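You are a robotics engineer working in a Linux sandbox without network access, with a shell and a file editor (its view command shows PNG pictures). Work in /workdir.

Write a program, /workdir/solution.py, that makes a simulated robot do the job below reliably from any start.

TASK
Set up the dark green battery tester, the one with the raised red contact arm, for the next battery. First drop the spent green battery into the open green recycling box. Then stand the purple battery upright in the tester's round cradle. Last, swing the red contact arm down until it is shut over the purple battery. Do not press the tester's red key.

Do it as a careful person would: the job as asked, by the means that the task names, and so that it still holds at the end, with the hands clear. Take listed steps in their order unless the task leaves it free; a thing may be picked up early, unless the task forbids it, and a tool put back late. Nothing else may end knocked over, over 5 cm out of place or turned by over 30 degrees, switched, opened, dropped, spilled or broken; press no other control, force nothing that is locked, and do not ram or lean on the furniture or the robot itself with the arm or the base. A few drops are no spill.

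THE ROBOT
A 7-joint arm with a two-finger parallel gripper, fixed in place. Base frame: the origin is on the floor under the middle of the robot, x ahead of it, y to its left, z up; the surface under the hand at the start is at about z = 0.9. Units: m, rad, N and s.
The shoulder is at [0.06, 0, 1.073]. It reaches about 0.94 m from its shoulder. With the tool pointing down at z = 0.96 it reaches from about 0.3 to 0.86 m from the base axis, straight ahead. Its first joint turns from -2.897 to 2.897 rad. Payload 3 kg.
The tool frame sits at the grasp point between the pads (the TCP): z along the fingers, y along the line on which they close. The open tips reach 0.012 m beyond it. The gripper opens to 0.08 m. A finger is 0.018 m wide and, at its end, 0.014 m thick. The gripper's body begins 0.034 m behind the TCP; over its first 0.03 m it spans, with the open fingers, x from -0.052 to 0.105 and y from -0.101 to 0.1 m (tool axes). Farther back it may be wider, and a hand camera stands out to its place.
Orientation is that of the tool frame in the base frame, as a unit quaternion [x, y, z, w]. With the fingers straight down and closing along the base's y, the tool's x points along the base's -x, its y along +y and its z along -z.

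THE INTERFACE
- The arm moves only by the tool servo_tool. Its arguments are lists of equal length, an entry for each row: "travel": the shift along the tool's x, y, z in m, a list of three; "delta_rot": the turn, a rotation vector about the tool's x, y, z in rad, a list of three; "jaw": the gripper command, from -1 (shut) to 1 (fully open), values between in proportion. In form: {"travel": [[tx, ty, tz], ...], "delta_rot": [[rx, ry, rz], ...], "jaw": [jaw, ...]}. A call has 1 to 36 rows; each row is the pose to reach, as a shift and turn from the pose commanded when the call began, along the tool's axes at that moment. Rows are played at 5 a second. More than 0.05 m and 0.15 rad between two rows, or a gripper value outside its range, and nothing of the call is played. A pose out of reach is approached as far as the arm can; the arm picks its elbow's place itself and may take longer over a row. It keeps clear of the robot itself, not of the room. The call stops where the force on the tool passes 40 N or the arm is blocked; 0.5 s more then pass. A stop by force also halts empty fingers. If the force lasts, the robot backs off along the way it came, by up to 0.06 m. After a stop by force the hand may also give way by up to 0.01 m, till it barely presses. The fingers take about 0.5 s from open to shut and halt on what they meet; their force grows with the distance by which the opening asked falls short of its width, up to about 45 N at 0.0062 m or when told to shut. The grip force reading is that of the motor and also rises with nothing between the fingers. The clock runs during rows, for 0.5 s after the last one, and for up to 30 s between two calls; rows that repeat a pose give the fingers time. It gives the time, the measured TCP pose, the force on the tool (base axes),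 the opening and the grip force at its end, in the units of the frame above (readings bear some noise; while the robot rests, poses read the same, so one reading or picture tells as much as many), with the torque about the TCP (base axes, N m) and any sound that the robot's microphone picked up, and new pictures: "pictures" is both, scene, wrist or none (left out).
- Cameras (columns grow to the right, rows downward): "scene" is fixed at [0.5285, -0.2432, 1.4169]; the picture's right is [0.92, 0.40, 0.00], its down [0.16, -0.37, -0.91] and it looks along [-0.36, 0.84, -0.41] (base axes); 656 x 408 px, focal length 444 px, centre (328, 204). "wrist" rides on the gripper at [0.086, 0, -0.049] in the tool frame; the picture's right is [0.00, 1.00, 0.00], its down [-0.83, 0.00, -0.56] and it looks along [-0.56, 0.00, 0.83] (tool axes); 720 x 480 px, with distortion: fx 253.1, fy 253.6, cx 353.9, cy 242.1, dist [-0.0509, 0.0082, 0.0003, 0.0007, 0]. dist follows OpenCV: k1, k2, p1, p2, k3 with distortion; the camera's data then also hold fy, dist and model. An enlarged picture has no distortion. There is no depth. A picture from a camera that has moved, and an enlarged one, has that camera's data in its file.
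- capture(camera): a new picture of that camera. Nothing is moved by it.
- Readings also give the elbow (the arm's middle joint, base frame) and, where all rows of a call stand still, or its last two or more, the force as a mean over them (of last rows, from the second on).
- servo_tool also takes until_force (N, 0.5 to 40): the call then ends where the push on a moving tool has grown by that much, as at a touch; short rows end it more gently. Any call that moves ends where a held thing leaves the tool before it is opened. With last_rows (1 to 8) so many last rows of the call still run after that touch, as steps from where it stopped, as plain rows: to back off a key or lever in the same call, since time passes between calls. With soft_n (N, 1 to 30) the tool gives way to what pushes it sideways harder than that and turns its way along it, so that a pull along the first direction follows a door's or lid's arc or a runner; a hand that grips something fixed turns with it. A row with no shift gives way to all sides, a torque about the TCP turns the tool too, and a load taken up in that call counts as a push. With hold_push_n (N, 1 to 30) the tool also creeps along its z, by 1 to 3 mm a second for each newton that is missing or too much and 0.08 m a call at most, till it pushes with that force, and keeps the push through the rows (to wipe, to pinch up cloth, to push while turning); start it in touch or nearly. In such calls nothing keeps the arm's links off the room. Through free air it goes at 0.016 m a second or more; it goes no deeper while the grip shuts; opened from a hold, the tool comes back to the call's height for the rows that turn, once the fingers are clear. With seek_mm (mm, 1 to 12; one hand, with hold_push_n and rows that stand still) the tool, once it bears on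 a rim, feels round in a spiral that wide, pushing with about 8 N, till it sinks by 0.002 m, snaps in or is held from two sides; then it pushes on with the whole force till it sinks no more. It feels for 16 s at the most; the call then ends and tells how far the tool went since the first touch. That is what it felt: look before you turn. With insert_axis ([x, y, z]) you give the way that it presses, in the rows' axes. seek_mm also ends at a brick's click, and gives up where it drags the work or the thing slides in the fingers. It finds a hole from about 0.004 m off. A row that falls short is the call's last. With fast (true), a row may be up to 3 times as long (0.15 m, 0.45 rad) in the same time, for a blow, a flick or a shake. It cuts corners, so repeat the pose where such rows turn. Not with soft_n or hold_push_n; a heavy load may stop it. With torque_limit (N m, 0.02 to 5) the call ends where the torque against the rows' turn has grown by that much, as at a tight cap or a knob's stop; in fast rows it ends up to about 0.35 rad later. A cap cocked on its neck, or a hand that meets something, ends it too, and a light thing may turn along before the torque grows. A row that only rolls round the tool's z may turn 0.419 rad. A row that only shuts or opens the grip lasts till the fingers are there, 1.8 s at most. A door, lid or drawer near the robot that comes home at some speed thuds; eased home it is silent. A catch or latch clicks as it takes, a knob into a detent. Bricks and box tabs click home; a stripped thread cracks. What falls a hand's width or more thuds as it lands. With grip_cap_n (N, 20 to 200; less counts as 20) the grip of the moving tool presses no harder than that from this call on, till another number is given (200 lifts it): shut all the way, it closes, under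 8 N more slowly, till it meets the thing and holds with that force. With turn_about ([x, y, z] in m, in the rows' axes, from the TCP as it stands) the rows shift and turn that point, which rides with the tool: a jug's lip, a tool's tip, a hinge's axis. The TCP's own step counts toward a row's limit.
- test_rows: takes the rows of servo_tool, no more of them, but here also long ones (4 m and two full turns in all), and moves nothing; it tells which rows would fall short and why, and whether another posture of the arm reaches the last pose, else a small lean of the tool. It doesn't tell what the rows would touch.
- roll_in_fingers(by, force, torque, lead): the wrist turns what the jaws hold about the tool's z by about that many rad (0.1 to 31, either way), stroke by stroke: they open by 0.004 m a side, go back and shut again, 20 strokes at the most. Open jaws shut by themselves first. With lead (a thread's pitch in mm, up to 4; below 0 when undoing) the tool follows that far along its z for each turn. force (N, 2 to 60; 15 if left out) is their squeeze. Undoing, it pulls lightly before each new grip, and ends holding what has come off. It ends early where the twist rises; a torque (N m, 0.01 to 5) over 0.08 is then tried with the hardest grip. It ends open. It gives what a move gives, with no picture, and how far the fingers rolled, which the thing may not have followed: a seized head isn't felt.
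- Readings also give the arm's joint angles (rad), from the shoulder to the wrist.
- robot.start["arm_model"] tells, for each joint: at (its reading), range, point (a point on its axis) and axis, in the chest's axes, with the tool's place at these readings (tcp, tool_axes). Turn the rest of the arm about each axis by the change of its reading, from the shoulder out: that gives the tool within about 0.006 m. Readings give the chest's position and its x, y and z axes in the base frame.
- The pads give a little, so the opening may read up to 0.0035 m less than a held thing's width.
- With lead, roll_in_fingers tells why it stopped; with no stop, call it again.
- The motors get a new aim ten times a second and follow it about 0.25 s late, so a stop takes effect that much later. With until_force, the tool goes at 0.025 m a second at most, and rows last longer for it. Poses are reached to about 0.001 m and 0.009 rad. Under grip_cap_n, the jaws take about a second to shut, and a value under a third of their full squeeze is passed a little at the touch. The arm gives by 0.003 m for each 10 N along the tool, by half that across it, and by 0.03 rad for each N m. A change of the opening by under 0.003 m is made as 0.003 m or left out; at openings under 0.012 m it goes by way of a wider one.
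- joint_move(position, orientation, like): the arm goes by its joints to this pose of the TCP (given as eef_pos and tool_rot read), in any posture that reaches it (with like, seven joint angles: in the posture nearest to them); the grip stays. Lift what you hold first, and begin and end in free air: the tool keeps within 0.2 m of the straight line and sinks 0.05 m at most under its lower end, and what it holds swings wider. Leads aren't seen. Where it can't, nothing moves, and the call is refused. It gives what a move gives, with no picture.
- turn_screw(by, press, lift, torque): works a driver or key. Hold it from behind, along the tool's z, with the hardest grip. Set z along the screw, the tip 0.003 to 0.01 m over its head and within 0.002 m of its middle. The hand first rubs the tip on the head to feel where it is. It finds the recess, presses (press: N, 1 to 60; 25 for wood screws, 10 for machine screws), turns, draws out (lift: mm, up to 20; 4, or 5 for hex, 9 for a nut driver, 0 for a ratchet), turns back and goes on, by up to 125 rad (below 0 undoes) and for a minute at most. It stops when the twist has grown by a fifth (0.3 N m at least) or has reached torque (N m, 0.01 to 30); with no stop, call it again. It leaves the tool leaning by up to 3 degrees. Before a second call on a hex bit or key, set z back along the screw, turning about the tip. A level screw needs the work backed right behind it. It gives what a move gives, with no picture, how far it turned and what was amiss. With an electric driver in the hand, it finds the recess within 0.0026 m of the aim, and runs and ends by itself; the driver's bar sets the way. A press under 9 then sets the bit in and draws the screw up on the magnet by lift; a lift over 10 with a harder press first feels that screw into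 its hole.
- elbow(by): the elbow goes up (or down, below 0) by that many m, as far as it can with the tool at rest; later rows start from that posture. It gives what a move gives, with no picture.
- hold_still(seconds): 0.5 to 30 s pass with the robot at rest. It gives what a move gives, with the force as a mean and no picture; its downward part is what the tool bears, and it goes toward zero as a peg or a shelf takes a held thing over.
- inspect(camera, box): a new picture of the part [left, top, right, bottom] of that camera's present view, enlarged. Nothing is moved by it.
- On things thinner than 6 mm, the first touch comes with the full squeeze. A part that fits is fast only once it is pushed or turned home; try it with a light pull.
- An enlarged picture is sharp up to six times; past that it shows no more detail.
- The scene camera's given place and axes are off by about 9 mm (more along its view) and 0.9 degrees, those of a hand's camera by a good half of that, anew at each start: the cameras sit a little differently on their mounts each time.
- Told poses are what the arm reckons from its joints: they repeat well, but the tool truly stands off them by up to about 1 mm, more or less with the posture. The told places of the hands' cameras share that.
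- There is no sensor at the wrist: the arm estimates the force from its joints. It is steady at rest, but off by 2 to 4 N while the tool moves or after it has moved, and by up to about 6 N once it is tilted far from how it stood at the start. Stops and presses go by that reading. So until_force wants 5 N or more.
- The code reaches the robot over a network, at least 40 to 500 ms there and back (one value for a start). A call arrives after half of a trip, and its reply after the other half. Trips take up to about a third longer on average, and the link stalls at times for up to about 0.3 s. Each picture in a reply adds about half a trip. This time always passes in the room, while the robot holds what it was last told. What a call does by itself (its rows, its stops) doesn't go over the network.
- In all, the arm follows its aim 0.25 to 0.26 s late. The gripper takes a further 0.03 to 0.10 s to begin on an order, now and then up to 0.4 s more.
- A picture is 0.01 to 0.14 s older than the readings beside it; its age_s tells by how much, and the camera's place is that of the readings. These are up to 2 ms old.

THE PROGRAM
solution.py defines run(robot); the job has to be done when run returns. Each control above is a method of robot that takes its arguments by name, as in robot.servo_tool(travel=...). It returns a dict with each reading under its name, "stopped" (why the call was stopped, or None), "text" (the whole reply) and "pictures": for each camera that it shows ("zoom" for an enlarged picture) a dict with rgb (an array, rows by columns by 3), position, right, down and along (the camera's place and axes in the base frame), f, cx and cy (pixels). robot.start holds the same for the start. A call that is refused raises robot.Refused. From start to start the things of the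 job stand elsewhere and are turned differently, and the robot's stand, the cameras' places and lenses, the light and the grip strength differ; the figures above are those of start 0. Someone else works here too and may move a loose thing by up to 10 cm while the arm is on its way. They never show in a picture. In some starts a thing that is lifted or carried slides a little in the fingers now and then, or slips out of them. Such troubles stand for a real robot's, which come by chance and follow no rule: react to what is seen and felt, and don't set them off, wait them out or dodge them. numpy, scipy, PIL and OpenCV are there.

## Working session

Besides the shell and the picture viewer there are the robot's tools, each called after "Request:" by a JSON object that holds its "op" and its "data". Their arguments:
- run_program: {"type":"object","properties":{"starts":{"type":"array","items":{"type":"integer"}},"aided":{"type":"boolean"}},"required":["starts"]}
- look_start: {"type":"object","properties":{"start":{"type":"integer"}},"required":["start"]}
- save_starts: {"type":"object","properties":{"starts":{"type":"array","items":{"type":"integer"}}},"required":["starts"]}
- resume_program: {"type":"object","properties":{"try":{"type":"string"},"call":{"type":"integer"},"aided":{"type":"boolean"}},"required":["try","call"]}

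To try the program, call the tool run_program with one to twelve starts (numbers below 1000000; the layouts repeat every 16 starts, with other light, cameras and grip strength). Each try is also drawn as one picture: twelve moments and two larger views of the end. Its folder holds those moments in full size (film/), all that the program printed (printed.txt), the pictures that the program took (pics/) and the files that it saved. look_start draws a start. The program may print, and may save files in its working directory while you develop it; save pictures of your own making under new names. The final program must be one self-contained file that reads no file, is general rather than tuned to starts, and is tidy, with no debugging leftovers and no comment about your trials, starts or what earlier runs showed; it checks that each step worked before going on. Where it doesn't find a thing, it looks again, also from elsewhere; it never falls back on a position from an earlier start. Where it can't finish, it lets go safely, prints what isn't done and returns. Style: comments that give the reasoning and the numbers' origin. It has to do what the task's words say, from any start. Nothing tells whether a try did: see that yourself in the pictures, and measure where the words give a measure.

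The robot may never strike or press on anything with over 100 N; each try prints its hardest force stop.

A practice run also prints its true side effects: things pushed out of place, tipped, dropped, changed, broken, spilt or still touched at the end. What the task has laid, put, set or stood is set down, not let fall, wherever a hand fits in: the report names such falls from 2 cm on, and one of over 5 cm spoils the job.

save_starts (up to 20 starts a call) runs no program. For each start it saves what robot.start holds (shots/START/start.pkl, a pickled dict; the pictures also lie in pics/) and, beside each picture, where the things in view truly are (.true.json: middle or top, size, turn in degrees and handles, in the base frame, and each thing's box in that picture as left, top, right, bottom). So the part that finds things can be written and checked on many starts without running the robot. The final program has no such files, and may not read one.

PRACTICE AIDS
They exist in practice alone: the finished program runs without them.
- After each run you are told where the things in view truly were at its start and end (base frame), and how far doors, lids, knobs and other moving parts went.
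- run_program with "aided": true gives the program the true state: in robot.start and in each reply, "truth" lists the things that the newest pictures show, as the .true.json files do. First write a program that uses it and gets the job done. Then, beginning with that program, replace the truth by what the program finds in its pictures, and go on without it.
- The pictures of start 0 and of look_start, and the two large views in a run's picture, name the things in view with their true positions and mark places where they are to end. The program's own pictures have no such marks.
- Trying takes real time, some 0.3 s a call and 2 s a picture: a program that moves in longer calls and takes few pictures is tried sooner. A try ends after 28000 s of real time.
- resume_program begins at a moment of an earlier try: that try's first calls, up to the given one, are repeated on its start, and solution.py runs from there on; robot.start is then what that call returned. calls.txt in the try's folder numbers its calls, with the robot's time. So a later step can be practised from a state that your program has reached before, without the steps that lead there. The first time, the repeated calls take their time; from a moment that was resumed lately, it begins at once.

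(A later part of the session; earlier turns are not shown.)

```bash
cd /workdir && cat src/60_job.py
```

```text
# ---------------------------------------------------------------- the job

# At this lean the gripper's body stays a centimetre clear of the raised arm at the cradle.
LEAN = 0.4
# A standing battery is taken this far under its top; so far it can slide and still be held.
GRASP_DEPTH = 0.020
# This far over a lying battery's axis, the fingertips stay 7 mm off what it lies on.
LYING_GRASP = 0.003
# 10 mm of play on either side of a battery, and 12 mm on either side of the paddle.
GRASP_OPENING, PADDLE_OPENING = 0.054, 0.048
# From this far back the fingertips are clear of a battery, and the camera sees it whole.
STANDOFF = 0.055
# The least force (N) that counts as a touch: the arm's estimate is off by up to 4 N in motion.
TOUCH = 7
# The arm lies on the battery at up to 3 degrees, and is measured to about as much.
SHUT = np.radians(6)
# A label in full view scores 0.6 to 0.95, a chance patch of its colour up to 0.4.
FAIR_FIT = 0.45
# More strain than this (see Room.strain) is not worth a try.
MOST_STRAIN = 0.14

# Poses (u, v, z, heading, lean). HOME overlooks the work from the free side of the counter,
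# FACING shows cradle and arm, and the survey sees the tester from several sides and heights.
HOME = np.array([-0.15, -0.08, 1.22, 0.0, 0.0])
FACING = np.array([-0.07, -0.03, 1.08, 0.0, 0.35])
SURVEY = [HOME, np.array([-0.05, -0.09, 1.13, 0.7, 0.0]), np.array([-0.05, 0.0, 1.13, -0.7, 0.0]), FACING,
          backed(np.array([0.0, 0.0, DECK + LENGTH - GRASP_DEPTH, 0.0, LEAN]), STANDOFF)]
# Together these show the counter before, beside and behind the tester.
LOOKOUTS = np.array([[-0.18, 0.00, 1.12, -0.9, 0.2], [-0.20, -0.33, 1.12, 1.2, 0.2], [-0.20, -0.15, 1.17, 0.0, 0.0],
                     [-0.18, 0.02, 1.15, 0.7, 0.2], [0.08, -0.24, 1.10, 1.3, 0.0], [0.06, 0.06, 1.12, -0.7, 0.0]])
# The free counter before the tester, where a battery can be set down; the best places come first.
FREE_U, FREE_V = [-0.17, -0.145, -0.20], [-0.08, -0.12, -0.04, -0.18]


class Stuck(Exception):
    """A step can't be finished; the message says why."""


def upright_lean(held):
    """The lean of the hand at which the held battery (in the tool frame) stands plus pole up."""
    return np.arctan2(-held.axis[0], -held.axis[2])


def by_ends(held):
    return abs(held.axis[1]) > 0.5


def standing_up_grasp(battery, lean=0.45, skew=0.0):
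    """Taken near its plus pole with the hand leaning over that pole, a lying battery stands up when
    the hand leans back by a quarter turn less that lean; the gripper's body then clears the counter."""
    return np.r_[battery.middle + 0.016 * battery.axis + LYING_GRASP * UP, battery.heading + np.pi + skew, lean]


def grasps(kind, battery):
    """Groups of grasp poses, the best first, with their penalties (in m of clearance) and opening."""
    leans = [0, 0.25, -0.25, 0.5, -0.5, 0.75, -0.75, -1.0]
    if battery.tilt < 0.5:
        options = grid(HEADINGS, [LEAN, 0.33, *leans], [GRASP_DEPTH, 0.013])
        yield ([np.r_[battery.middle + (LENGTH / 2 - depth) * UP, heading, lean] for heading, lean, depth in options],
               np.abs(options - [0, LEAN, GRASP_DEPTH]) @ [0.002, 0.05, 0.7], GRASP_OPENING)
        return
    # The closing pads turn a battery that lies a little askew, which helps in tight places.
    skews, middle = [0, 0.3, -0.3], battery.middle + LYING_GRASP * UP
    options = grid([0, np.pi], skews, leans, [0, 0.016, -0.016])
    poses = [np.r_[middle + shift * battery.axis, battery.heading + turn + skew, lean]
             for turn, skew, lean, shift in options]
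    penalties = np.abs(options) @ [0.0003, 0.01, 0.008, 0.2]
    if kind == "purple":
        options = grid([0.45, 0.55, 0.7, 0.35, 0.28], skews)
        poses += [standing_up_grasp(battery, lean, skew) for lean, skew in options]
        penalties = np.r_[penalties + 0.03, np.abs(options - [0.45, 0]) @ [0.03, 0.01]]
    yield poses, penalties, GRASP_OPENING
    # One that lies close along something is taken by its ends.
    options = grid([-np.pi / 2, np.pi / 2], [0, 0.15, -0.15], leans)
    yield ([np.r_[middle, battery.heading + turn + skew, lean] for turn, skew, lean in options],
           np.abs(options) @ [0, 0.02, 0.008], FULLY_OPEN)


class Job:
    def __init__(self, robot):
        self.robot, self.hand = robot, Hand(robot)
        self.room = Room(self.hand)
        # The battery in the fingers: its colour, and how it lies in the tool frame.
        self.kind, self.held = None, None
        # How many moves were blocked, and how many grasps in a row came to nothing.
        self.bumps, self.missed = 0, 0

    # ---- getting about

    def travel(self, goal):
        """Go to a pose by a clear way; returns False if there is none or the load is lost."""
        hand = self.hand
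        if hand.swivelled:
            hand.raise_elbow()
        start, width = hand.pose, hand.state["width"]
        ways = self.room.routes(start, hand.unwound(goal), width, self.held)
        way = next((way for way in ways[:12] if hand.reaches(*way)), None)
        if way is None:
            return False
        # A stop takes 0.25 s to work, so the steps are split up where something is near.
        poses = path([start, *way], STEP, TURN)
        gaps = self.room.clearance(poses, width, self.held)
        parts = 1 + (gaps < 0.5 * BERTH) + (gaps < 0.25 * BERTH).astype(int)
        arrived = hand.move(*np.vstack([np.linspace(a, b, n + 1)[1:]
                                        for a, b, n in zip([start, *poses], poses, parts)]))
        if self.held and not self.holding():
            return False
        self.bumps += not arrived
        if not arrived and self.bumps > 2:
            raise Stuck("something is in the arm's way")
        return arrived

    def best_pose(self, poses, penalties, opening=GRASP_OPENING, approach=lambda pose: pose, load=None, ignored=None):
        """The clearest of the poses that can be reached from their approach poses, or None."""
        hand, room = self.hand, self.room
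        poses = np.array([hand.unwound(pose) for pose in poses])
        before = np.array([approach(pose) for pose in poses])
        gaps = np.minimum(room.clearance(before, opening, load, ignored), room.clearance(poses, opening, None, ignored))
        strains = np.maximum(room.strain(before), room.strain(poses))
        # Past half the berth, more clearance is worth nothing.
        costs = penalties + 0.5 * strains - np.minimum(gaps, BERTH / 2)
        order = [k for k in np.argsort(costs) if gaps[k] > 0.001 and strains[k] < MOST_STRAIN]
        return next((poses[k] for k in order[:30] if hand.reaches(before[k], poses[k])), None)

    def look(self):
        """A new picture from the hand. The box may be moved at any time, so it is looked for in each."""
        view = self.hand.look()
        if view.place[2] > RIM + 0.03:
            box, score = spot_box(view)
            if score > 0.6:
                self.room.box = box
        return view

    # ---- finding the tester

    def glimpse_tester(self):
        """The tester's rough pose from the pictures at hand, else with the hand turned to either side."""
        hand, start = self.hand, self.hand.pose
        pictures = {camera: Picture(data) for camera, data in self.robot.start["pictures"].items()}
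        for turn in (0.0, 0.8, 1.6, -0.8):
            if turn:
                hand.move(start + [0, 0, 0, turn, 0], until_force=TOUCH)
                pictures = {camera: hand.picture(camera) for camera in pictures}
            wrist, scene = (spot_tester(View(pictures[camera])) for camera in ("wrist", "scene"))
            # The scene camera is farther off and less well placed, so it has to fit clearly better.
            frame, score = scene if scene[1] > max(wrist[1] + 0.1 * (wrist[1] > 0.7), 0.7) else wrist
            if score > 0.7:
                return frame
        raise Stuck("the tester is not to be seen")

    def edge_away(self):
        """The hand may begin right beside the press lever: first shift it to where it is freer."""
        start = self.hand.pose
        shifts = 0.06 * unit(grid([0, -1, 1], [0, -1, 1], [0], [0], [0]))
        gaps = [self.room.clearance(start + part * shifts, FULLY_OPEN) for part in (0.25, 0.5, 0.75, 1.0)]
        self.hand.move(start + shifts[np.argmax(np.minimum(gaps, BERTH).sum(0))], step=0.01)

    def find_tester(self):
        hand = self.hand
        hand.frame = self.glimpse_tester()
        self.edge_away()
        self.travel(HOME)
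        frame, score = spot_tester(View(hand.picture()))
        if score > 0.8:
            hand.frame = frame
        # The cradle leaves a battery 1.5 mm of play, and the camera's told place is off by 5 mm.
        # Views of the tester's panel from several sides settle both that and the tester's pose.
        traces, error, best = [], np.inf, 0.3
        for count, pose in enumerate(2 * SURVEY, 1):
            if self.travel(pose):
                if hand.swivelled and pose is SURVEY[1]:
                    hand.square_shoulder()
                view = self.look()
                trace = trace_panel(view.picture, hand.frame, hand.mount)
                if trace:
                    traces.append(trace)
                    hand.frame, hand.mount, error = calibrate(traces, hand.frame)
                purple, score = spot_battery(view, "purple", self.room.in_sight)
                if score > best:
                    self.room.batteries["purple"], best = purple, score
            if count >= len(SURVEY) and len(traces) >= 3 and error < 0.5:
                return
        raise Stuck("the tester could not be measured")

    # ---- finding, taking and setting down a battery

    def sight(self, kind, view=None):
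        """The battery of that colour as a picture shows it, or None."""
        view = view or self.look()
        battery, score = SEATED, seated_score(view, kind)
        if score < FAIR_FIT:
            battery, score = spot_battery(view, kind, self.room.in_sight)
        if score < FAIR_FIT:
            return None
        self.room.batteries[kind] = battery
        return battery

    def find(self, kind):
        """Look for a battery from here, from farther back, from the lookouts and with the scene camera."""
        battery = self.sight(kind)
        for pose in [backed(raised(self.hand.pose, 0.04), 0.06), *LOOKOUTS, HOME]:
            if battery is None and self.travel(pose):
                battery = self.sight(kind)
        return battery or self.sight(kind, View(self.hand.picture("scene"), self.hand.frame))

    def holding(self):
        return self.held is not None and self.hand.grips(LENGTH if by_ends(self.held) else 2 * RADIUS)

    def plan_grasp(self, kind, battery):
        """The best grasp pose and its opening, or None for both."""
        for poses, penalties, opening in grasps(kind, battery):
            # After a miss the order is shuffled a little, so that the same try isn't made again.
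            penalties += np.random.default_rng(self.missed).uniform(0, 0.008 * self.missed, len(poses))
            pose = self.best_pose(poses, penalties, opening, lambda pose: backed(pose, STANDOFF), ignored=kind)
            if pose is not None:
                return pose, opening
        return None, None

    def grip(self, kind, battery):
        """Shut the fingers on a battery; returns whether they hold it."""
        hand = self.hand
        # It may roll or be moved meanwhile, so go on only when a close look finds it where it was.
        for _ in range(8):
            grasp, opening = self.plan_grasp(kind, battery)
            if grasp is None:
                return False
            hand.set_jaws(opening)
            if not self.travel(backed(grasp, STANDOFF)):
                return False
            expected, battery = battery, self.sight(kind)
            if battery is None:
                return False
            if battery.near(expected, 0.003):
                break
        else:
            return False
        grasp[:3] += battery.middle - expected.middle
        if not hand.move(grasp, step=0.01, until_force=TOUCH + 3):
            hand.move(backed(grasp, STANDOFF), step=0.015)
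            return False
        hand.set_jaws(0.0, grip_cap_n=200)
        # The pads centre the battery between them and turn it square to their faces.
        pose = hand.pose
        axes = tool_axes(pose)
        axis = battery.axis @ axes * ([0, 1, 0] if opening == FULLY_OPEN else [1, 0, 1])
        self.kind, self.held = kind, Battery((battery.middle - pose[:3]) @ axes * [1, 0, 1], axis)
        return self.holding()

    def pick(self, kind, battery):
        """Take a battery and lift it; returns whether it is in the fingers."""
        if not self.grip(kind, battery):
            self.missed += 1
            return False
        self.missed = 0
        lift = 0.025 + CRADLE_DEPTH * (self.room.batteries.pop(kind) is SEATED)
        return self.hand.move(raised(self.hand.pose, lift), step=0.01) and self.holding()

    def over(self, point, heading, lean):
        """The pose that brings the held battery's middle to a point."""
        return np.r_[point - tool_axes(np.r_[0, 0, 0, heading, lean]) @ self.held.middle, heading, lean]

    def upright_at(self, u, v, foot, heading):
        return self.over(np.r_[u, v, foot + LENGTH / 2], heading, upright_lean(self.held))

    def release(self):
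        """Open, and draw the fingers off: back or up, whichever is freer."""
        pose, opening = self.hand.pose, FULLY_OPEN if self.hand.state["width"] > 0.056 else GRASP_OPENING
        if self.holding():
            axes = tool_axes(pose)
            self.room.batteries[self.kind] = Battery(pose[:3] + axes @ self.held.middle, axes @ self.held.axis)
        self.held = None
        self.hand.set_jaws(opening)
        ways = np.array([backed(pose, STANDOFF), raised(pose, STANDOFF)])
        gaps = np.minimum(self.room.clearance(ways, opening, ignored=self.kind), BERTH)
        self.hand.move(ways[np.argmax(gaps)], step=0.015)

    def rests(self):
        """Groups of poses that rest the held battery on the free counter, with their penalties."""
        room, axis, lean = self.room, self.held.axis, upright_lean(self.held)
        options = grid(FREE_U, FREE_V, HEADINGS[::2])
        penalties = np.abs(options - [FREE_U[0], FREE_V[0], 0]) @ [0.03, 0.03, 0.003]
        if not by_ends(self.held) and abs(lean) < 1.35:
            yield [self.upright_at(u, v, COUNTER, heading) for u, v, heading in options], penalties
        # Where the grasp doesn't allow that, lay it so that it can be taken for standing up.
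        level = 0.0 if by_ends(self.held) else lean - np.sign(lean) * np.pi / 2
        poses = [self.over(np.r_[u, v, COUNTER + RADIUS], heading, level) for u, v, heading in options]
        next_grasps = np.array([standing_up_grasp(Battery([u, v, COUNTER + RADIUS], tool_axes(pose) @ axis))
                                for (u, v, _), pose in zip(options, poses)])
        pinched = room.clearance(next_grasps, GRASP_OPENING) < 0.005
        yield poses, penalties + room.strain(next_grasps) + 0.05 * pinched

    def put_down(self):
        """Lower the held battery onto the counter until it touches."""
        for poses, penalties in self.rests():
            rest = self.best_pose(poses, penalties, approach=lambda pose: raised(pose, GRASP_DEPTH), load=self.held)
            if rest is not None and self.travel(raised(rest, GRASP_DEPTH)):
                self.hand.move(raised(rest, -0.007), step=0.004, until_force=TOUCH)
                return
            if not self.holding():
                return
        # With no way to a free place, whatever lies under it has to do.
        pose = self.hand.pose
        self.hand.move(raised(pose, COUNTER + 0.01 - pose[2]), until_force=TOUCH)

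    def let_go(self):
        """End with the hand empty, open and a little way back, whatever it was doing."""
        if self.hand.opening > 0:
            return
        if self.holding():
            self.put_down()
        if self.hand.state["width"] < 0.02:
            # The battery has slipped out and may lie right beside the fingers.
            self.hand.move(raised(self.hand.pose, 0.02), step=0.01)
        self.release()

    # ---- step 1: the green battery into the box

    def hover_over_box(self):
        """Bring the held battery over the box's middle; returns whether it is there."""
        room = self.room
        for _ in range(5):
            box = room.box
            # A small lean lets the hand come lowest and the camera look in afterwards.
            options = grid(HEADINGS[6:19], [0.25, 0.4, 0.5], [0, -0.012])
            poses = [self.over(np.r_[box[0] + shift, box[1], RIM + LENGTH / 2 + 0.015], heading, lean)
                     for heading, lean, shift in options]
            hover = self.best_pose(poses, np.abs(options - [0, 0.25, 0]) @ [0.002, 0.01, 0.1], load=self.held)
            if hover is None or not self.travel(hover):
                return False
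            # The opening leaves 35 mm of play; the second look shows whether the box stands still.
            for _ in range(4):
                before = room.box
                self.look()
                if np.linalg.norm(room.box[:2] - before[:2]) < 0.005:
                    break
            if np.linalg.norm(room.box[:2] - box[:2]) < 0.016:
                return True
        return False

    def drop_into_box(self):
        """Returns whether the battery was let go over the box's opening."""
        hand = self.hand
        # Plan as if it hung as low in the fingers as it can.
        self.held = Battery(self.held.middle - GRASP_DEPTH * UP @ tool_axes(hand.pose), self.held.axis)
        if not self.hover_over_box():
            return False
        # The shorter the fall the better: go down till the hand is 1 cm from the rim.
        hover = hand.pose
        lower = np.array([raised(hover, -drop) for drop in np.arange(0, 0.08, 0.005)])
        free = np.sum(np.cumprod(self.room.clearance(lower[1:], GRASP_OPENING) > 0.010))
        if not (hand.move(lower[free], step=0.01, until_force=TOUCH + 3) and self.holding()):
            return False
        self.held = None
        hand.set_jaws(min(hand.state["width"] + 0.02, FULLY_OPEN))
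        hand.move(raised(hand.pose, 0.01))
        return True

    def box_has_battery(self):
        """Look down into the box, each time from the pose that shows most of what is yet unseen."""
        box, now = self.room.box, self.hand.pose
        poses = grid(box[0] + np.array([0.02, 0, -0.02]), box[1] + np.array([0, -0.03, 0.03]), [1.075, 1.10],
                     now[3] + np.arange(-1.6, 1.7, 0.4), [0.0, 0.1, 0.2, 0.3])
        spots = box_spots(box, 0.01)

        def shown(pose):
            axes = tool_axes(pose)
            eye = pose[:3] + axes @ LENS
            # The picture reaches 42 degrees from its centre.
            return through_opening(eye, box, spots) & (unit(spots - eye) @ axes @ LENS_AXIS > np.cos(np.radians(42)))

        for _ in range(3):
            gains = np.array([shown(pose).sum() for pose in poses])
            pose = self.best_pose(poses, 0.003 * np.abs(poses[:, 3] - now[3]) - 0.0003 * gains)
            if pose is not None:
                self.travel(pose)
            # A battery shows 0.5 to 12 cm2, by how it lies, and an empty box none.
            if box_contents(self.look(), self.room.box) > 0.35e-4:
                return True
            spots = spots[~shown(self.hand.pose)]
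        return False

    def discard_green(self):
        for pose in LOOKOUTS:
            if self.room.box is None and self.travel(pose):
                self.look()
        if self.room.box is None:
            raise Stuck("the recycling box is not to be seen")
        dropped = False
        for _ in range(8):
            battery = self.find("green")
            if battery is None:
                # Let go over the opening and nowhere outside: it is in a corner of the box.
                if dropped or self.box_has_battery():
                    return
                raise Stuck("the green battery is not to be seen")
            if in_box(battery.middle, self.room.box):
                return
            dropped = self.pick("green", battery) and self.drop_into_box()
            if not dropped:
                self.let_go()
            if in_box(self.hand.pose, self.room.box, -0.04) and self.box_has_battery():
                return
        raise Stuck("the green battery could not be brought to the box")

    # ---- step 2: the purple battery into the cradle

    def gauge_held(self):
        """Measure how the purple battery sits in the fingers now, as it may have slid."""
        view, pose = self.look(), self.hand.pose
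        axes = tool_axes(pose)

        def slid(moves):
            # Between the pads it can shift along the tool's x and z and turn about its y.
            turns = Rotation.from_rotvec(np.outer(moves[:, 2], [0, 1, 0]))
            middles = turns.apply(self.held.middle) + moves[:, [0]] * [1, 0, 0] + moves[:, [1]] * [0, 0, 1]
            return pose[:3] + middles @ axes.T, turns.apply(self.held.axis) @ axes.T

        judge = label_judge(view, "purple", pose[:3] + axes @ self.held.middle, 0.06)

        def score(moves):
            return judge(*slid(moves))

        moves = grid(np.arange(-0.025, 0.026, 0.005), np.arange(-0.015, 0.031, 0.005), np.arange(-0.6, 0.61, 0.15))
        move, _ = climb(score, moves[np.argmax(score(moves))], [0.002, 0.002, 0.05], 3)
        battery, fit = refine_purple(view, Battery(*(x[0] for x in slid(move[None]))), 0.003, 0.003, 0.05)
        if fit > 0.6:
            # Across the pads it is centred, which they know better than the camera.
            self.held = Battery((battery.middle - pose[:3]) @ axes * [1, 0, 1], battery.axis @ axes * [1, 0, 1])

    def cradle_heading(self):
        """The heading at which the battery, as it is held, can be lowered into the cradle, or None."""
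        if by_ends(self.held) or not 0 < upright_lean(self.held) < 0.7:
            return None
        headings = HEADINGS[8:17]
        pose = self.best_pose([self.upright_at(0, 0, DECK, heading) for heading in headings],
                              0.004 * np.abs(headings), approach=lambda pose: raised(pose, 0.04))
        return None if pose is None else pose[3]

    def lower_into_cradle(self, heading):
        """Returns whether the battery, still held, is seen to stand on the cradle's floor."""
        hand = self.hand
        hand.move(self.upright_at(0, 0, DECK + CRADLE_DEPTH + 0.008, heading), step=0.008, until_force=TOUCH)
        if not self.holding():
            return False
        self.gauge_held()
        # Aim 5 mm under the cradle's floor, so that the touch ends the move.
        hand.move(*[self.upright_at(0, 0, DECK + rise, heading) for rise in (CRADLE_DEPTH + 0.004, -0.005)],
                  step=0.004, until_force=TOUCH)
        if self.holding() and seated_score(self.look(), "purple") > FAIR_FIT:
            return True
        # The cradle's play is hardly more than the aim's error of 1 mm, so it may bear on the rim.
        if self.holding():
            hand.feel_for_hole()
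        return self.holding() and seated_score(self.look(), "purple") > FAIR_FIT

    def seat(self):
        """Stand the held battery in the cradle and let go; returns whether that was done."""
        hand = self.hand
        # It is carried low to just before the tester, and only there lifted over the cradle's rim.
        for u, foot in ((-0.115, DECK - 0.005), (0.0, DECK + CRADLE_DEPTH + GRASP_DEPTH + 0.004)):
            heading = self.cradle_heading()
            if heading is None or not self.travel(self.upright_at(u, 0, foot, heading)):
                return False
            self.gauge_held()
        for _ in range(3):
            if self.lower_into_cradle(heading):
                self.release()
                return True
            if not (self.holding() and hand.move(raised(hand.pose, 0.025), step=0.01) and self.holding()):
                break
            self.gauge_held()
        return False

    def load_purple(self):
        battery = self.room.batteries.get("purple")
        # A fallen battery takes up to three rounds: to lay it right, to stand it up, to seat it.
        for _ in range(16):
            battery = battery or self.find("purple")
            if battery is None:
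                raise Stuck("the purple battery is not to be seen")
            if battery is SEATED:
                return
            if not (self.pick("purple", battery) and self.seat()):
                self.let_go()
            battery = None
        raise Stuck("the purple battery could not be seated")

    # ---- step 3: the contact arm

    def swing(self, start):
        """Take the paddle by its sides and lead it along its arc until it bears on the battery."""
        hand = self.hand

        def at(angle):
            # The slight lean keeps the wrist out from under the shelf.
            return np.r_[arm_point(angle, PADDLE_RADIUS), 0.0, 0.15]

        hand.set_jaws(PADDLE_OPENING)
        if not self.travel(backed(at(start), 0.03)):
            return
        if hand.move(at(start), step=0.01, until_force=TOUCH + 3):
            # A light grip lets the paddle turn between the pads; it needs a second to build up.
            hand.set_jaws(0.0, grip_cap_n=20)
            hand.set_jaws(0.0)
            if hand.grips(2 * PADDLE_HALF[1]):
                arc = [at(angle) for angle in np.arange(start, np.radians(9), -np.radians(5))]
                if hand.move(at(start), *arc[1:]):
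                    # Aiming 3 mm past the battery presses it home with some 10 N, as the arm gives.
                    hand.move(*[at(angle) for angle in np.radians([7, 5, 3, 1, -1])], until_force=25)
        hand.set_jaws(PADDLE_OPENING)
        hand.move(backed(hand.pose, 0.035))

    def shut_arm(self):
        angle = RAISED
        for _ in range(3):
            self.swing(angle)
            self.travel(FACING)
            view = self.look()
            angle, score = arm_angle(view)
            if score > 0.4 and angle < SHUT:
                # The paddle hides part of the label.
                if seated_score(view, "purple") < FAIR_FIT - 0.1:
                    raise Stuck("the purple battery is not under the arm")
                return
            # Near its top stop the paddle is seen end on, and its angle can't be told.
            if score < 0.4 or angle > np.radians(85):
                angle = RAISED
        raise Stuck("the contact arm is not seen shut")

    def withdraw(self):
        """Leave nothing in the fingers and take the hand clear of the work."""
        self.bumps = 0
        if self.hand.frame.any():
            self.let_go()
            self.travel(HOME)


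def run(robot):
    job = Job(robot)
    steps = [("find the tester", job.find_tester),
             ("drop the green battery into the box", job.discard_green),
             ("stand the purple battery in the cradle", job.load_purple),
             ("shut the contact arm", job.shut_arm)]
    try:
        while steps:
            steps[0][1]()
            steps.pop(0)
    except (Stuck, robot.Refused) as reason:
        print(f"Stopped: {reason}.")
    try:
        job.withdraw()
    except (Stuck, robot.Refused) as reason:
        print(f"The hand could not be taken clear: {reason}.")
    print(f"Not done: {'; '.join(name for name, _ in steps)}." if steps else "Done.")
```

```bash
cd /workdir && cat build.sh devtail.py inj.sh inject.py s2.sh t_route.py t_map.py; ls runs/023* | head -40
```

```text
#!/bin/bash
# build.sh [dev]: assemble solution.py from src; "dev" appends the recording wrapper
cd /workdir; cat src/*.py > core.py; cp core.py solution.py
[ "$1" = dev ] && cat devtail.py >> solution.py
python3 -m py_compile solution.py


# ================= development recorder (not part of the final program)
import pickle as _pk, time as _time, traceback as _tb, sys as _sys
_L = []; _P = []; _J = [None]; _DEPTH = [0]
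def _f(x):
    if isinstance(x, Battery): return 'B(%s ax %s)' % (_f(x.middle), _f(np.round(x.axis, 3)))
    if isinstance(x, np.ndarray): return '[' + ' '.join('%.4g' % round(float(v), 4) for v in x.ravel()[:10]) + ']'
    if isinstance(x, (float, np.floating)): return '%.4g' % round(float(x), 4)
    if isinstance(x, (tuple, list)): return '(' + ', '.join(_f(v) for v in x[:6]) + ')'
    if isinstance(x, (View, Picture, Job, Hand, dict)) or callable(x): return '.'
    return str(x)
def _log(*a): _L.append('  ' * _DEPTH[0] + ' '.join(x if isinstance(x, str) else _f(x) for x in a))
def _truth(T):
    h = _J[0].hand
    out = []
    for t in T or []:
        if t['name'] in ('battery', 'battery recycling box'): out.append('%s%s t%s' % (t['name'][-3:], _f(h.to_bench(np.array(t['centre']))), t.get('tilt')))
        if t['name'] == 'battery tester contact arm': out.append('arm %s' % t['now'])
        if t['name'] == 'battery test key' and abs(t['now']) > 0.0003: out.append('KEY %s' % t['now'])
        if t['name'] == 'battery cradle': out.append('cr%s' % _f(h.to_bench(np.array(t['top']))[:2]))
    return '; '.join(out)
class _Proxy:
    def __init__(s, r): s._r = r; s.start = r.start; s.Refused = r.Refused; s.n = 0
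    def __getattr__(s, name):
        def call(**kw):
            s.n += 1
            r = getattr(s._r, name)(**kw)
            h = _J[0].hand
            if name == 'test_rows':
                if 'would fall short' in r['text']: _log('#%d' % s.n, 'test', r['text'][18:120])
            elif name in ('capture', 'inspect'):
                pic = list(r['pictures'].values())[0]
                _P.append(dict(pic=pic, pose=h.pose, frame=h.frame.copy(), mount=h.mount.copy(), truth=r.get('truth'), n=s.n, cam=kw['camera'],
                               held=_J[0].held and (_J[0].held.middle, _J[0].held.axis), box=_J[0].room.box, tag='#%d' % s.n))
                _log('#%d' % s.n, 'PIC', str(len(_P) - 1), kw['camera'], _truth(r.get('truth')))
            else:
                old = h.state; h.state = r; p = h.pose; h.state = old
                heard = [l[:160] for l in r['text'].split('\n') if l.split(':')[0] not in ('clock','eef_pos','tool_rot','wrist_force','ft_torque','width','grip_force','joint angles','elbow','chest position','chest axes','mean force') and not l.startswith(('joints allow','stopped','truth'))]
                _log('#%d' % s.n, name[:5], 'r%d' % len(kw.get('jaw', [])), 't', r['clock'], p, 'F', np.round(spin(-h.frame[2]) @ r['wrist_force'], 1), 'w', r['width'], 'g', r['grip_force'], 'q', np.round(r['joint angles'], 1), 
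                     ('STOP ' + r['stopped'][:70]) if r['stopped'] else '', ' '.join(heard))
            r.pop('truth', None)
            return r
        return call
def _wrap(owner, name, nest):
    fn = owner[name] if isinstance(owner, dict) else getattr(owner, name)
    def w(*a, **k):
        if nest: _log('>' + name, *[x for x in a if _f(x) != '.']); _DEPTH[0] += 1
        t = _time.process_time()
        try: r = fn(*a, **k)
        finally: _DEPTH[0] -= nest
        if not nest or r is not None: _log('=' + name, r, '(%.1fs)' % (_time.process_time() - t))
        return r
    if isinstance(owner, dict): owner[name] = w
    else: setattr(owner, name, w)
for _n in ('spot_tester', 'spot_box', 'spot_battery', 'arm_angle', 'refine_purple', 'calibrate', 'box_contents', 'seated_score', 'purple_in_cradle'):
    if _n in globals(): _wrap(globals(), _n, 0)
for _n, _v in list(vars(Job).items()):
    if callable(_v) and _n not in ('__init__', 'look', 'over', 'upright_at', 'best_pose', 'holding', 'rests'): _wrap(Job, _n, 1)
_init = Job.__init__
def _init2(s, r): _J[0] = s; _init(s, r)
Job.__init__ = _init2
_run = run
def run(robot):
    try: _run(_Proxy(robot))
    except Exception: _log(_tb.format_exc()); print(_tb.format_exc()[-600:])
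    finally:
        open('log.txt', 'w').write('\n'.join(_L) + '\n'); _pk.dump(_P, open('log.pkl', 'wb'))
#!/bin/bash
./build.sh dev; sed "s/GREEN_DROPS/$1/; s/PURPLE_DROPS/$2/" inject.py >> solution.py

# ---- injected drops along the real carry paths (development only)
import os as _os
_rng = np.random.default_rng(int.from_bytes(_os.urandom(4), 'little'))
_budget = dict(green=GREEN_DROPS, purple=PURPLE_DROPS)
_move = Hand.move
def _move2(h, *poses, step=STEP, **options):
    j = _J[0]
    if j.held is not None and h.opening == 0 and _budget[j.kind] > 0 and not options and step == STEP:
        rows = path([h.pose, *poses], step, TURN)
        far = np.linalg.norm(rows[-1, :2] - h.pose[:2]) > .08
        risky = np.flatnonzero((rows[:, 0] > -.08) & (rows[:, 2] > .99)) if j.kind == 'green' or np.linalg.norm(rows[-1, :2]) < .03 else []
        if far and len(risky):
            _budget[j.kind] -= 1
            k = _rng.choice(risky); rows = rows[:k + 2][:36]; r = h.rows(rows)
            r['jaw'] = [-1.0] * len(rows); n = min(3, len(rows)); r['jaw'][-n:] = [2 * (h.state['width'] + .005) / FULLY_OPEN - 1] * n
            _log('INJECT', j.kind, rows[-1])
            h.play(r); h.set_jaws(0.0)
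            return False
    return _move(h, *poses, step=step, **options)
Hand.move = _move2
python3 summ.py $1 | sed 's/pick green B(\[0 0 0.965\])/G/g; s/drop_into_box True/drop/; s/box_contents/bc/g; s/ > let_go | Done./ DONE/; s/: the held thing left the tool; t/ LEFT/g; s/: it sank and bears again, or is/ SEEK/g; s/ > travel False > seat False > let_go//g; s/ > travel False > drop_into_box False > let_go//g; s/pick purple B/P/g; s/pick green B/G/g; s/ > swing > arm_angle ([^)]*)//; s/plan_grasp None > pick False > let_go/NOGRASP/g' | cut -c1-${2:-520}
import pickle,types,time
from core import *
from t_start import true_frame
def mk(s):
    d=pickle.load(open(f'shots/{s}/start.pkl','rb'))
    h=Hand(types.SimpleNamespace(start=d)); h.frame=true_frame(s); return h,Room(h)
def show(r,a,b,op,load):
    t=time.time(); w=r.routes(np.array(a),np.array(b),op,load); t=time.time()-t
    print('%.1fs'%t,len(w),'ends',np.round(r.clearance([a,b],op,load),3))
    if w:
        P=path([np.array(a),*w[0]],.02,.15); print(np.round(w[0],2).tolist()); print(np.round(1000*r.clearance(P,op,load)).astype(int).tolist())
if __name__=='__main__':
    h,r=mk(0); r.box=np.array([.146,.005,1.6])
    ax=tool_axes(np.array([0,0,0,0,.4])); load=Battery(-.03*UP@ax,UP@ax)
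    show(r,[0,0,1.02,0,.4],[0.1478,0.0022,1.104,-0.2618,0.25],.033,load)
    h,r=mk(8); r.box=np.array([.1444,.0246,1.698])
    show(r,[0.1708,0.0567,1.075,0.0028,0.2032],[-0.1999,-0.1821,0.9907,0,0.4],.062,None)
    h,r=mk(42); 
    start=h.pose; shifts = 0.06 * unit(grid([0, -1, 1], [0, -1, 1], [0], [0], [0]))
    gaps = [r.clearance(start + part * shifts, FULLY_OPEN) for part in (0.25, 0.5, 0.75, 1.0)]
    k=np.argmax(np.minimum(gaps, BERTH).sum(0)); print(shifts[k],np.round(np.array(gaps)[:,k],3))
    show(r,start+shifts[k],HOME,.08,None)
    h,r=mk(1); r.box=np.array([.155,-.155,1.57])
    show(r,[0,0,1.02,0,.4],[0.155,-.155,1.104,0,0.25],.033,load)
    show(r,HOME,SURVEY[1],.08,None)
import sys,cv2
from t_route import *
from multiprocessing import Pool
def sets(b):
    m=b.middle+.003*UP
    o=grid([0,np.pi],[0,.25,-.25,-.5],[0,.012,-.012])
    yield [np.r_[m+s*b.axis,b.heading+t,l] for t,l,s in o],.062
    o=grid([0,np.pi],[0,.35,-.35],[0,.25,.5,-.25,-.5,-.75,-1.],[0,.018,-.018])
    yield [np.r_[m+s*b.axis+.004*UP,b.heading+t+k,l] for t,k,l,s in o],.05
    o=grid([-np.pi/2,np.pi/2],[0,.2,-.2],[0,.25,.5,.75,1,-.25,-.5,-.75,-1.])
    yield [np.r_[m+.002*UP,b.heading+t+k,l] for t,k,l in o],.08
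def one(a):
    u,v,hd=a
    lev=DECK if over_deck((u,v)) else COUNTER
    b=Battery([u,v,lev+RADIUS],[np.cos(hd),np.sin(hd),0])
    if (r.distance(battery_balls(b)[:,:3])).min()<.011: return -1
    for k,(P,op) in enumerate(sets(b)):
        P=np.array(P); B=np.array([backed(p,.055) for p in P])
        g=np.minimum(r.clearance(P,op),r.clearance(B,op)); s=np.maximum(r.strain(P),r.strain(B))
        if np.any((g>.001)&(s<.14)): return k
    return 3
ims=[]
for s,box in ((4,[.145,-.165,1.57]),(0,[.146,.005,1.6]),(1,[.15,-.08,1.57])):
    h,r=mk(s); r.box=np.array(box)
    A=grid(np.arange(-.16,.21,.025),np.arange(-.26,.19,.025),np.radians([0,45,90,135]))
    R=Pool(2).map(one,A)
    im=np.full((700,600,3),255,np.uint8); px=lambda u,v:(int(300-1200*(v+.04)),int(330-1200*u))
    for f in FIXTURES[2:]:
        if f[4]<1.1: cv2.rectangle(im,px(f[0],f[2]),px(f[1],f[3]),(150,150,150))
    cv2.polylines(im,[np.array([px(*p[:2]) for p in placed(np.array([[-1,-1,0],[1,-1,0],[1,1,0],[-1,1,0]])*BOX_HALF,r.box)[0]])],True,(0,150,0))
    for (u,v,hd),k in zip(A,R):
        if k>=0: d=.01*np.array([np.cos(hd),np.sin(hd)]); cv2.line(im,px(*((u,v)-d)),px(*((u,v)+d)),[(0,170,0),(255,120,0),(0,200,230),(0,0,255)][k],2)
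    ims.append(im)
cv2.imwrite('v/a.png',np.hstack(ims))
runs/023_start3008:
calls.txt
film
film.png
log.pkl
log.txt
pics
printed.txt
solution.py

runs/023_start3009:
calls.txt
film
film.png
log.pkl
log.txt
pics
printed.txt
solution.py

runs/023_start3010:
calls.txt
film
film.png
log.pkl
log.txt
pics
printed.txt
solution.py

runs/023_start3011:
calls.txt
film
film.png
log.pkl
log.txt
pics
printed.txt
solution.py
```

```bash
cd /workdir && cat src/30_things.py
```

```text
# ---------------------------------------------------------------- finding the other things

# Both batteries are D cells. Their labels' bands, measured in close pictures, are given as
# colour, from and to, along the axis from the cell's middle towards its plus pole.
RADIUS, LENGTH = 0.0165, 0.060
LABEL_RADIUS = 0.0168
LABEL_TOP, LABEL_FOOT = 0.0252, -0.0280
LABELS = {"purple": [("purple", -0.011, LABEL_TOP), ("yellow", LABEL_FOOT, -0.011)],
          "green": [("label green", -0.003, LABEL_TOP), ("label green", LABEL_FOOT, -0.020)]}
# Half sizes of the recycling box and of the paddle at the arm's end, measured likewise.
BOX_HALF = np.array([0.065, 0.055, 0.065])
RIM = COUNTER + 2 * BOX_HALF[2]
PADDLE_HALF = np.array([0.010, 0.012, 0.005])
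PADDLE_RADIUS = 0.080                          # from the hinge to the paddle's middle
HEADINGS = np.radians(np.arange(-180, 180, 15))


def outline_score(view, colour, points, inwards, margins, counts):
    """The share of an outline that has the colour just inside it and not just outside."""
    hits = 0.0
    for margin in margins:
        inside = np.nan_to_num(view.shows(colour, points + margin * inwards), nan=0.3)
        outside = np.nan_to_num(view.shows(colour, points - margin * inwards), nan=0.0)
        hits = hits + inside * (1 - outside) / len(margins)
    return np.sum(hits * counts, -1) / np.sum(counts, -1)


def block_score(view, colour, middles, axes, half, margins):
    """outline_score for the silhouettes of blocks (axes: one matrix of columns for each)."""
    eyes = np.einsum("nij,ni->nj", axes, view.place - middles)
    points, inwards, counts = [], [], []
    for along in range(3):
        a, b = (along + 1) % 3, (along + 2) % 3
        for sign_a, sign_b, part in grid([-1, 1], [-1, 1], np.linspace(-0.8, 0.8, 7)):
            corner = np.roll([0.0, sign_a, sign_b], along)
            points.append(np.roll([part, sign_a, sign_b], along) * half)
            inwards.append(-unit(corner))
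            # An edge is on the silhouette where just one of its two faces is seen.
            counts.append((sign_a * eyes[:, a] > half[a]) != (sign_b * eyes[:, b] > half[b]))
    points, inwards = (np.einsum("nij,mj->nmi", axes, np.array(x)) for x in (points, inwards))
    return outline_score(view, colour, middles[:, None] + points, inwards, margins, np.array(counts).T + 1e-9)


def box_score(view, poses):
    """How well the box's silhouette fits at each pose; the wide margins draw a rough guess in."""
    middles = np.column_stack([poses[:, :2], np.full(len(poses), COUNTER + BOX_HALF[2])])
    axes = np.array([spin(heading) for heading in poses[:, 2]])
    return block_score(view, "box green", middles, axes, BOX_HALF, (0.004, 0.009, 0.018))


def spot_box(view):
    """The recycling box's pose (u, v, heading) and its score."""
    best = (None, 0.0)
    for blob in view.picture.blobs("box green", 400)[:3]:
        # Seen from above, the patch's middle lies somewhat over the box's own.
        middle = view.on_level(blob.mean(0), COUNTER + 1.3 * BOX_HALF[2])[0, :2]
        if not np.linalg.norm(middle - view.place[:2]) < 1.5:
            continue
        shifts = np.arange(-0.075, 0.076, 0.015)
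        poses = grid(middle[0] + shifts, middle[1] + shifts, np.radians(np.arange(0, 180, 15)))
        for k in np.argsort(-box_score(view, poses))[:3]:
            found = climb(lambda p: box_score(view, p), poses[k], [0.005, 0.005, 0.09], 3)
            best = max(best, found, key=lambda f: f[1])
    return best


def in_box(points, box, margin=0.0):
    """Which points lie over the box's floor, at least a margin from its walls."""
    return np.all(np.abs((points[..., :2] - box[:2]) @ spin(box[2])[:2, :2]) < BOX_HALF[:2] - margin, -1)


def box_spots(box, spacing):
    """Points across the box, at the height of a battery in it."""
    return placed(grid(*[np.arange(0.008 - half, half - 0.008, spacing) for half in BOX_HALF[:2]], [COUNTER + 0.04]),
                  box)[0]


def through_opening(eye, box, points):
    """Which points in the box an eye sees through its opening."""
    return in_box(points + (eye - points) * (RIM - points[:, 2:]) / (eye[2] - points[:, 2:]), box, 0.008)


def box_contents(view, box):
    """The area (m2) seen inside the box that is not of the box's own green."""
    spots = box_spots(box, 0.002)
    pixels = view.project(spots[through_opening(view.place, box, spots)])
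    # The pale fingers fill the picture from 80 rows under its centre on.
    grey, redness = (view.picture.read(name, pixels[pixels[:, 1] < view.centre[1] + 80])
                     for name in ("grey", "redness"))
    seen = np.isfinite(grey)
    if not seen.any():
        return 0.0
    # The cap shows grey unless it mirrors a wall; the label has about half the walls' redness.
    return np.sum((grey[seen] > 0.5) | (redness[seen] < 0.7 * np.median(redness[seen]))) * 0.002 ** 2


def arm_angle(view):
    """The contact arm's angle, from where its paddle shows, and the score of that fit."""
    angles = np.radians(np.arange(-5, 112, 0.5))
    middles = np.array([arm_point(angle, PADDLE_RADIUS) for angle in angles])
    axes = Rotation.from_rotvec(np.outer(angles, [0, 1, 0])).as_matrix()
    scores = block_score(view, "red", middles, axes, PADDLE_HALF, (0.001, 0.002, 0.004))
    return angles[np.argmax(scores)], scores.max()


class Battery:
    """A battery's middle and its axis, which points to the plus pole."""

    def __init__(self, middle, axis=UP):
        self.middle, self.axis = np.array(middle, float), unit(np.array(axis, float))

    @property
    def heading(self):
        return np.arctan2(self.axis[1], self.axis[0])

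    @property
    def tilt(self):
        return np.arccos(np.clip(self.axis[2], -1, 1))

    def near(self, other, distance):
        return np.linalg.norm(self.middle - other.middle) < distance and abs(self.axis @ other.axis) > 0.98


SEATED = Battery([0, 0, DECK + LENGTH / 2])


def side_heights(eye, rays, middles, axes):
    """How far along each battery's axis (rows) each ray (columns) meets its side; NaN for a miss."""
    offsets = eye - middles
    heights = np.sum(offsets * axes, 1, keepdims=True)
    radial, slopes = offsets - heights * axes, axes @ rays.T
    a, b, c = 1 - slopes ** 2, radial @ rays.T, np.sum(radial ** 2, 1, keepdims=True) - LABEL_RADIUS ** 2
    with np.errstate(invalid="ignore", divide="ignore"):
        reach = (-b - np.sqrt(b * b - a * c)) / a
        return np.where(reach > 0, heights + reach * slopes, np.nan)


def label_judge(view, kind, middle, radius=0.042, spacing=0.002, hidden=0.0):
    """A function that tells how well batteries near a point would match the picture there, 0 to 1.

    It is the overlap of the label's bands with their colours. So much of the foot is hidden.
    """
    sight = unit(middle - view.place)
    across = unit(np.cross(sight, view.axes[:, 1]))
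    spots = grid(*[np.arange(-radius, radius, spacing)] * 2)
    points = middle + spots[np.linalg.norm(spots, axis=1) < radius] @ [across, np.cross(sight, across)]
    rays = unit(points - view.place)
    shown = {colour: np.nan_to_num(view.shows(colour, points)) for colour, _, _ in LABELS[kind]}
    # Print, glare or a finger may cover the label, so only the bare counter counts in full against it.
    weights = 0.3 + 0.7 * np.nan_to_num(view.shows("wood", points))
    # All of the label's main colour round here has to be accounted for.
    main = LABELS[kind][0][0]

    def judge(middles, axes):
        heights = side_heights(view.place, rays, middles, axes)
        hits, faults = 0.0, shown[main].sum()
        for colour, low, high in LABELS[kind]:
            band = (heights > max(low, hidden - LENGTH / 2)) & (heights < high)
            hits = hits + band @ shown[colour]
            faults = faults + band @ ((1 - shown[colour]) * weights - shown[colour] * (colour == main))
        return hits / (hits + faults + 1)

    return judge


def seated_score(view, kind):
    """How well a battery shows in the cradle.

    It counts for nothing unless it fits clearly worse higher up, as if standing on the cradle's rim.
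    """
    middles = SEATED.middle + np.outer([0, 0.007, CRADLE_DEPTH], UP)
    scores = label_judge(view, kind, SEATED.middle, hidden=CRADLE_DEPTH)(middles, np.tile(UP, (3, 1)))
    return float(scores[0]) if scores[0] > scores[1:].max() + 0.03 else 0.0


def resting(poses, level, lying):
    """Middles and axes of batteries that stand at (u, v) or lie at (u, v, heading) on a level."""
    ones = np.ones(len(poses))
    if not lying:
        return np.column_stack([poses[:, :2], ones * (level + LENGTH / 2)]), np.outer(ones, UP)
    return (np.column_stack([poses[:, :2], ones * (level + RADIUS)]),
            np.column_stack([np.cos(poses[:, 2]), np.sin(poses[:, 2]), 0 * ones]))


def over_deck(point):
    """Whether a point lies over the tester's case."""
    return -0.06 < point[0] < 0.06 and -0.12 < point[1] < 0.04


def spot_battery(view, kind, in_sight):
    """The best fitting battery of a colour, standing or lying on counter or tester, and its score.

    in_sight(eye, point) rules out patches on other things, which would have to be behind or in them.
    """
    best = (None, 0.0)
    for blob in view.picture.blobs(LABELS[kind][0][0], 25):
        # Cut off by the picture's edge, a standing battery passes for a lying one.
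        if blob.min() < 1 or blob[:, 0].max() > view.picture.rgb.shape[1] - 2:
            continue
        for level, lying in [(level, lying) for level in (COUNTER, DECK) for lying in (False, True)]:
            # The seed is the middle of what shows of the label; a patch of it is 1 to 6 cm across.
            seed = view.on_level(blob.mean(0), level + (0.024 if lying else 0.038))[0]
            size = np.sqrt(len(blob)) * np.linalg.norm(seed - view.place) / view.focal[0]
            if not (0.010 < size < 0.06 and in_sight(view.place, seed)):
                continue
            shifts = np.arange(-0.025, 0.026, 0.005)
            poses = grid(seed[0] + shifts, seed[1] + shifts, *[HEADINGS] * lying)
            middles, axes = resting(poses, level, lying)
            k = np.argmax(label_judge(view, kind, seed, 0.055, 0.004)(middles, axes))
            judge = label_judge(view, kind, middles[k])
            pose, fit = climb(lambda p: judge(*resting(p, level, lying)), poses[k], [0.002, 0.002] + [0.12] * lying, 3)
            battery = Battery(*(x[0] for x in resting(pose[None], level, lying)))
            if fit > best[1] and over_deck(pose) == (level == DECK) and in_sight(view.place, battery.middle):
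                best = battery, fit
    return best


def band_outline(eye, battery, inner, end):
    """The outline of a label's band: two straight sides and the arc at its end.

    Returns points, tangents and inward directions.
    """
    axis = battery.axis
    offset = eye - battery.middle
    offset = offset - (offset @ axis) * axis
    front, side = unit(offset), unit(np.cross(axis, offset))
    graze = np.arccos(min(LABEL_RADIUS / (np.linalg.norm(offset) + 1e-9), 1.0))
    heights = np.arange(inner, 0.93 * end, 0.002 * np.sign(end))
    ones, across = np.ones(len(heights)), np.linspace(-0.75, 0.75, 14)
    turn = np.concatenate([-ones, ones, across])[:, None] * graze
    height = np.concatenate([heights, heights, end + 0 * across])[:, None]
    outward = np.cos(turn) * front + np.sin(turn) * side
    return (battery.middle + height * axis + LABEL_RADIUS * outward,
            np.where(height == end, np.cross(axis, outward), axis),
            np.where(height == end, -np.sign(end) * axis, -outward))


def refine_purple(view, battery, shift, slide, tilt):
    """Fit the purple battery's label to the picture's edges; returns it with its score.

    shift (across its axis), slide (along it) and tilt say how far it may be from the guess.
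    """
    first = unit(np.cross(battery.axis, view.place - battery.middle))
    axes = np.column_stack([first, np.cross(battery.axis, first), battery.axis])

    def posed(x):
        return Battery(battery.middle + axes @ x[:3], axes @ [x[3], x[4], 1.0])

    def outlines(x):
        return [band_outline(view.place, posed(x), *band) for band in ((-0.007, LABEL_TOP), (-0.018, LABEL_FOOT))]

    def residuals(x):
        return np.concatenate([misses(view, outline[0][found], pixels, normals)
                               for outline, (found, pixels, normals) in zip(outlines(x), edges)])

    fit = np.zeros(5)
    for reach in (0.005, 0.003, 0.0015):
        edges = [find_edges(view, channel, *outline, reach)
                 for channel, outline in zip(("purple edge", "yellow edge"), outlines(fit))]
        fit = solve(residuals, np.zeros(5), [shift, shift, slide, tilt, tilt])
    result = posed(fit)
    return result, float(label_judge(view, "purple", result.middle)(result.middle[None], result.axis[None])[0])
```

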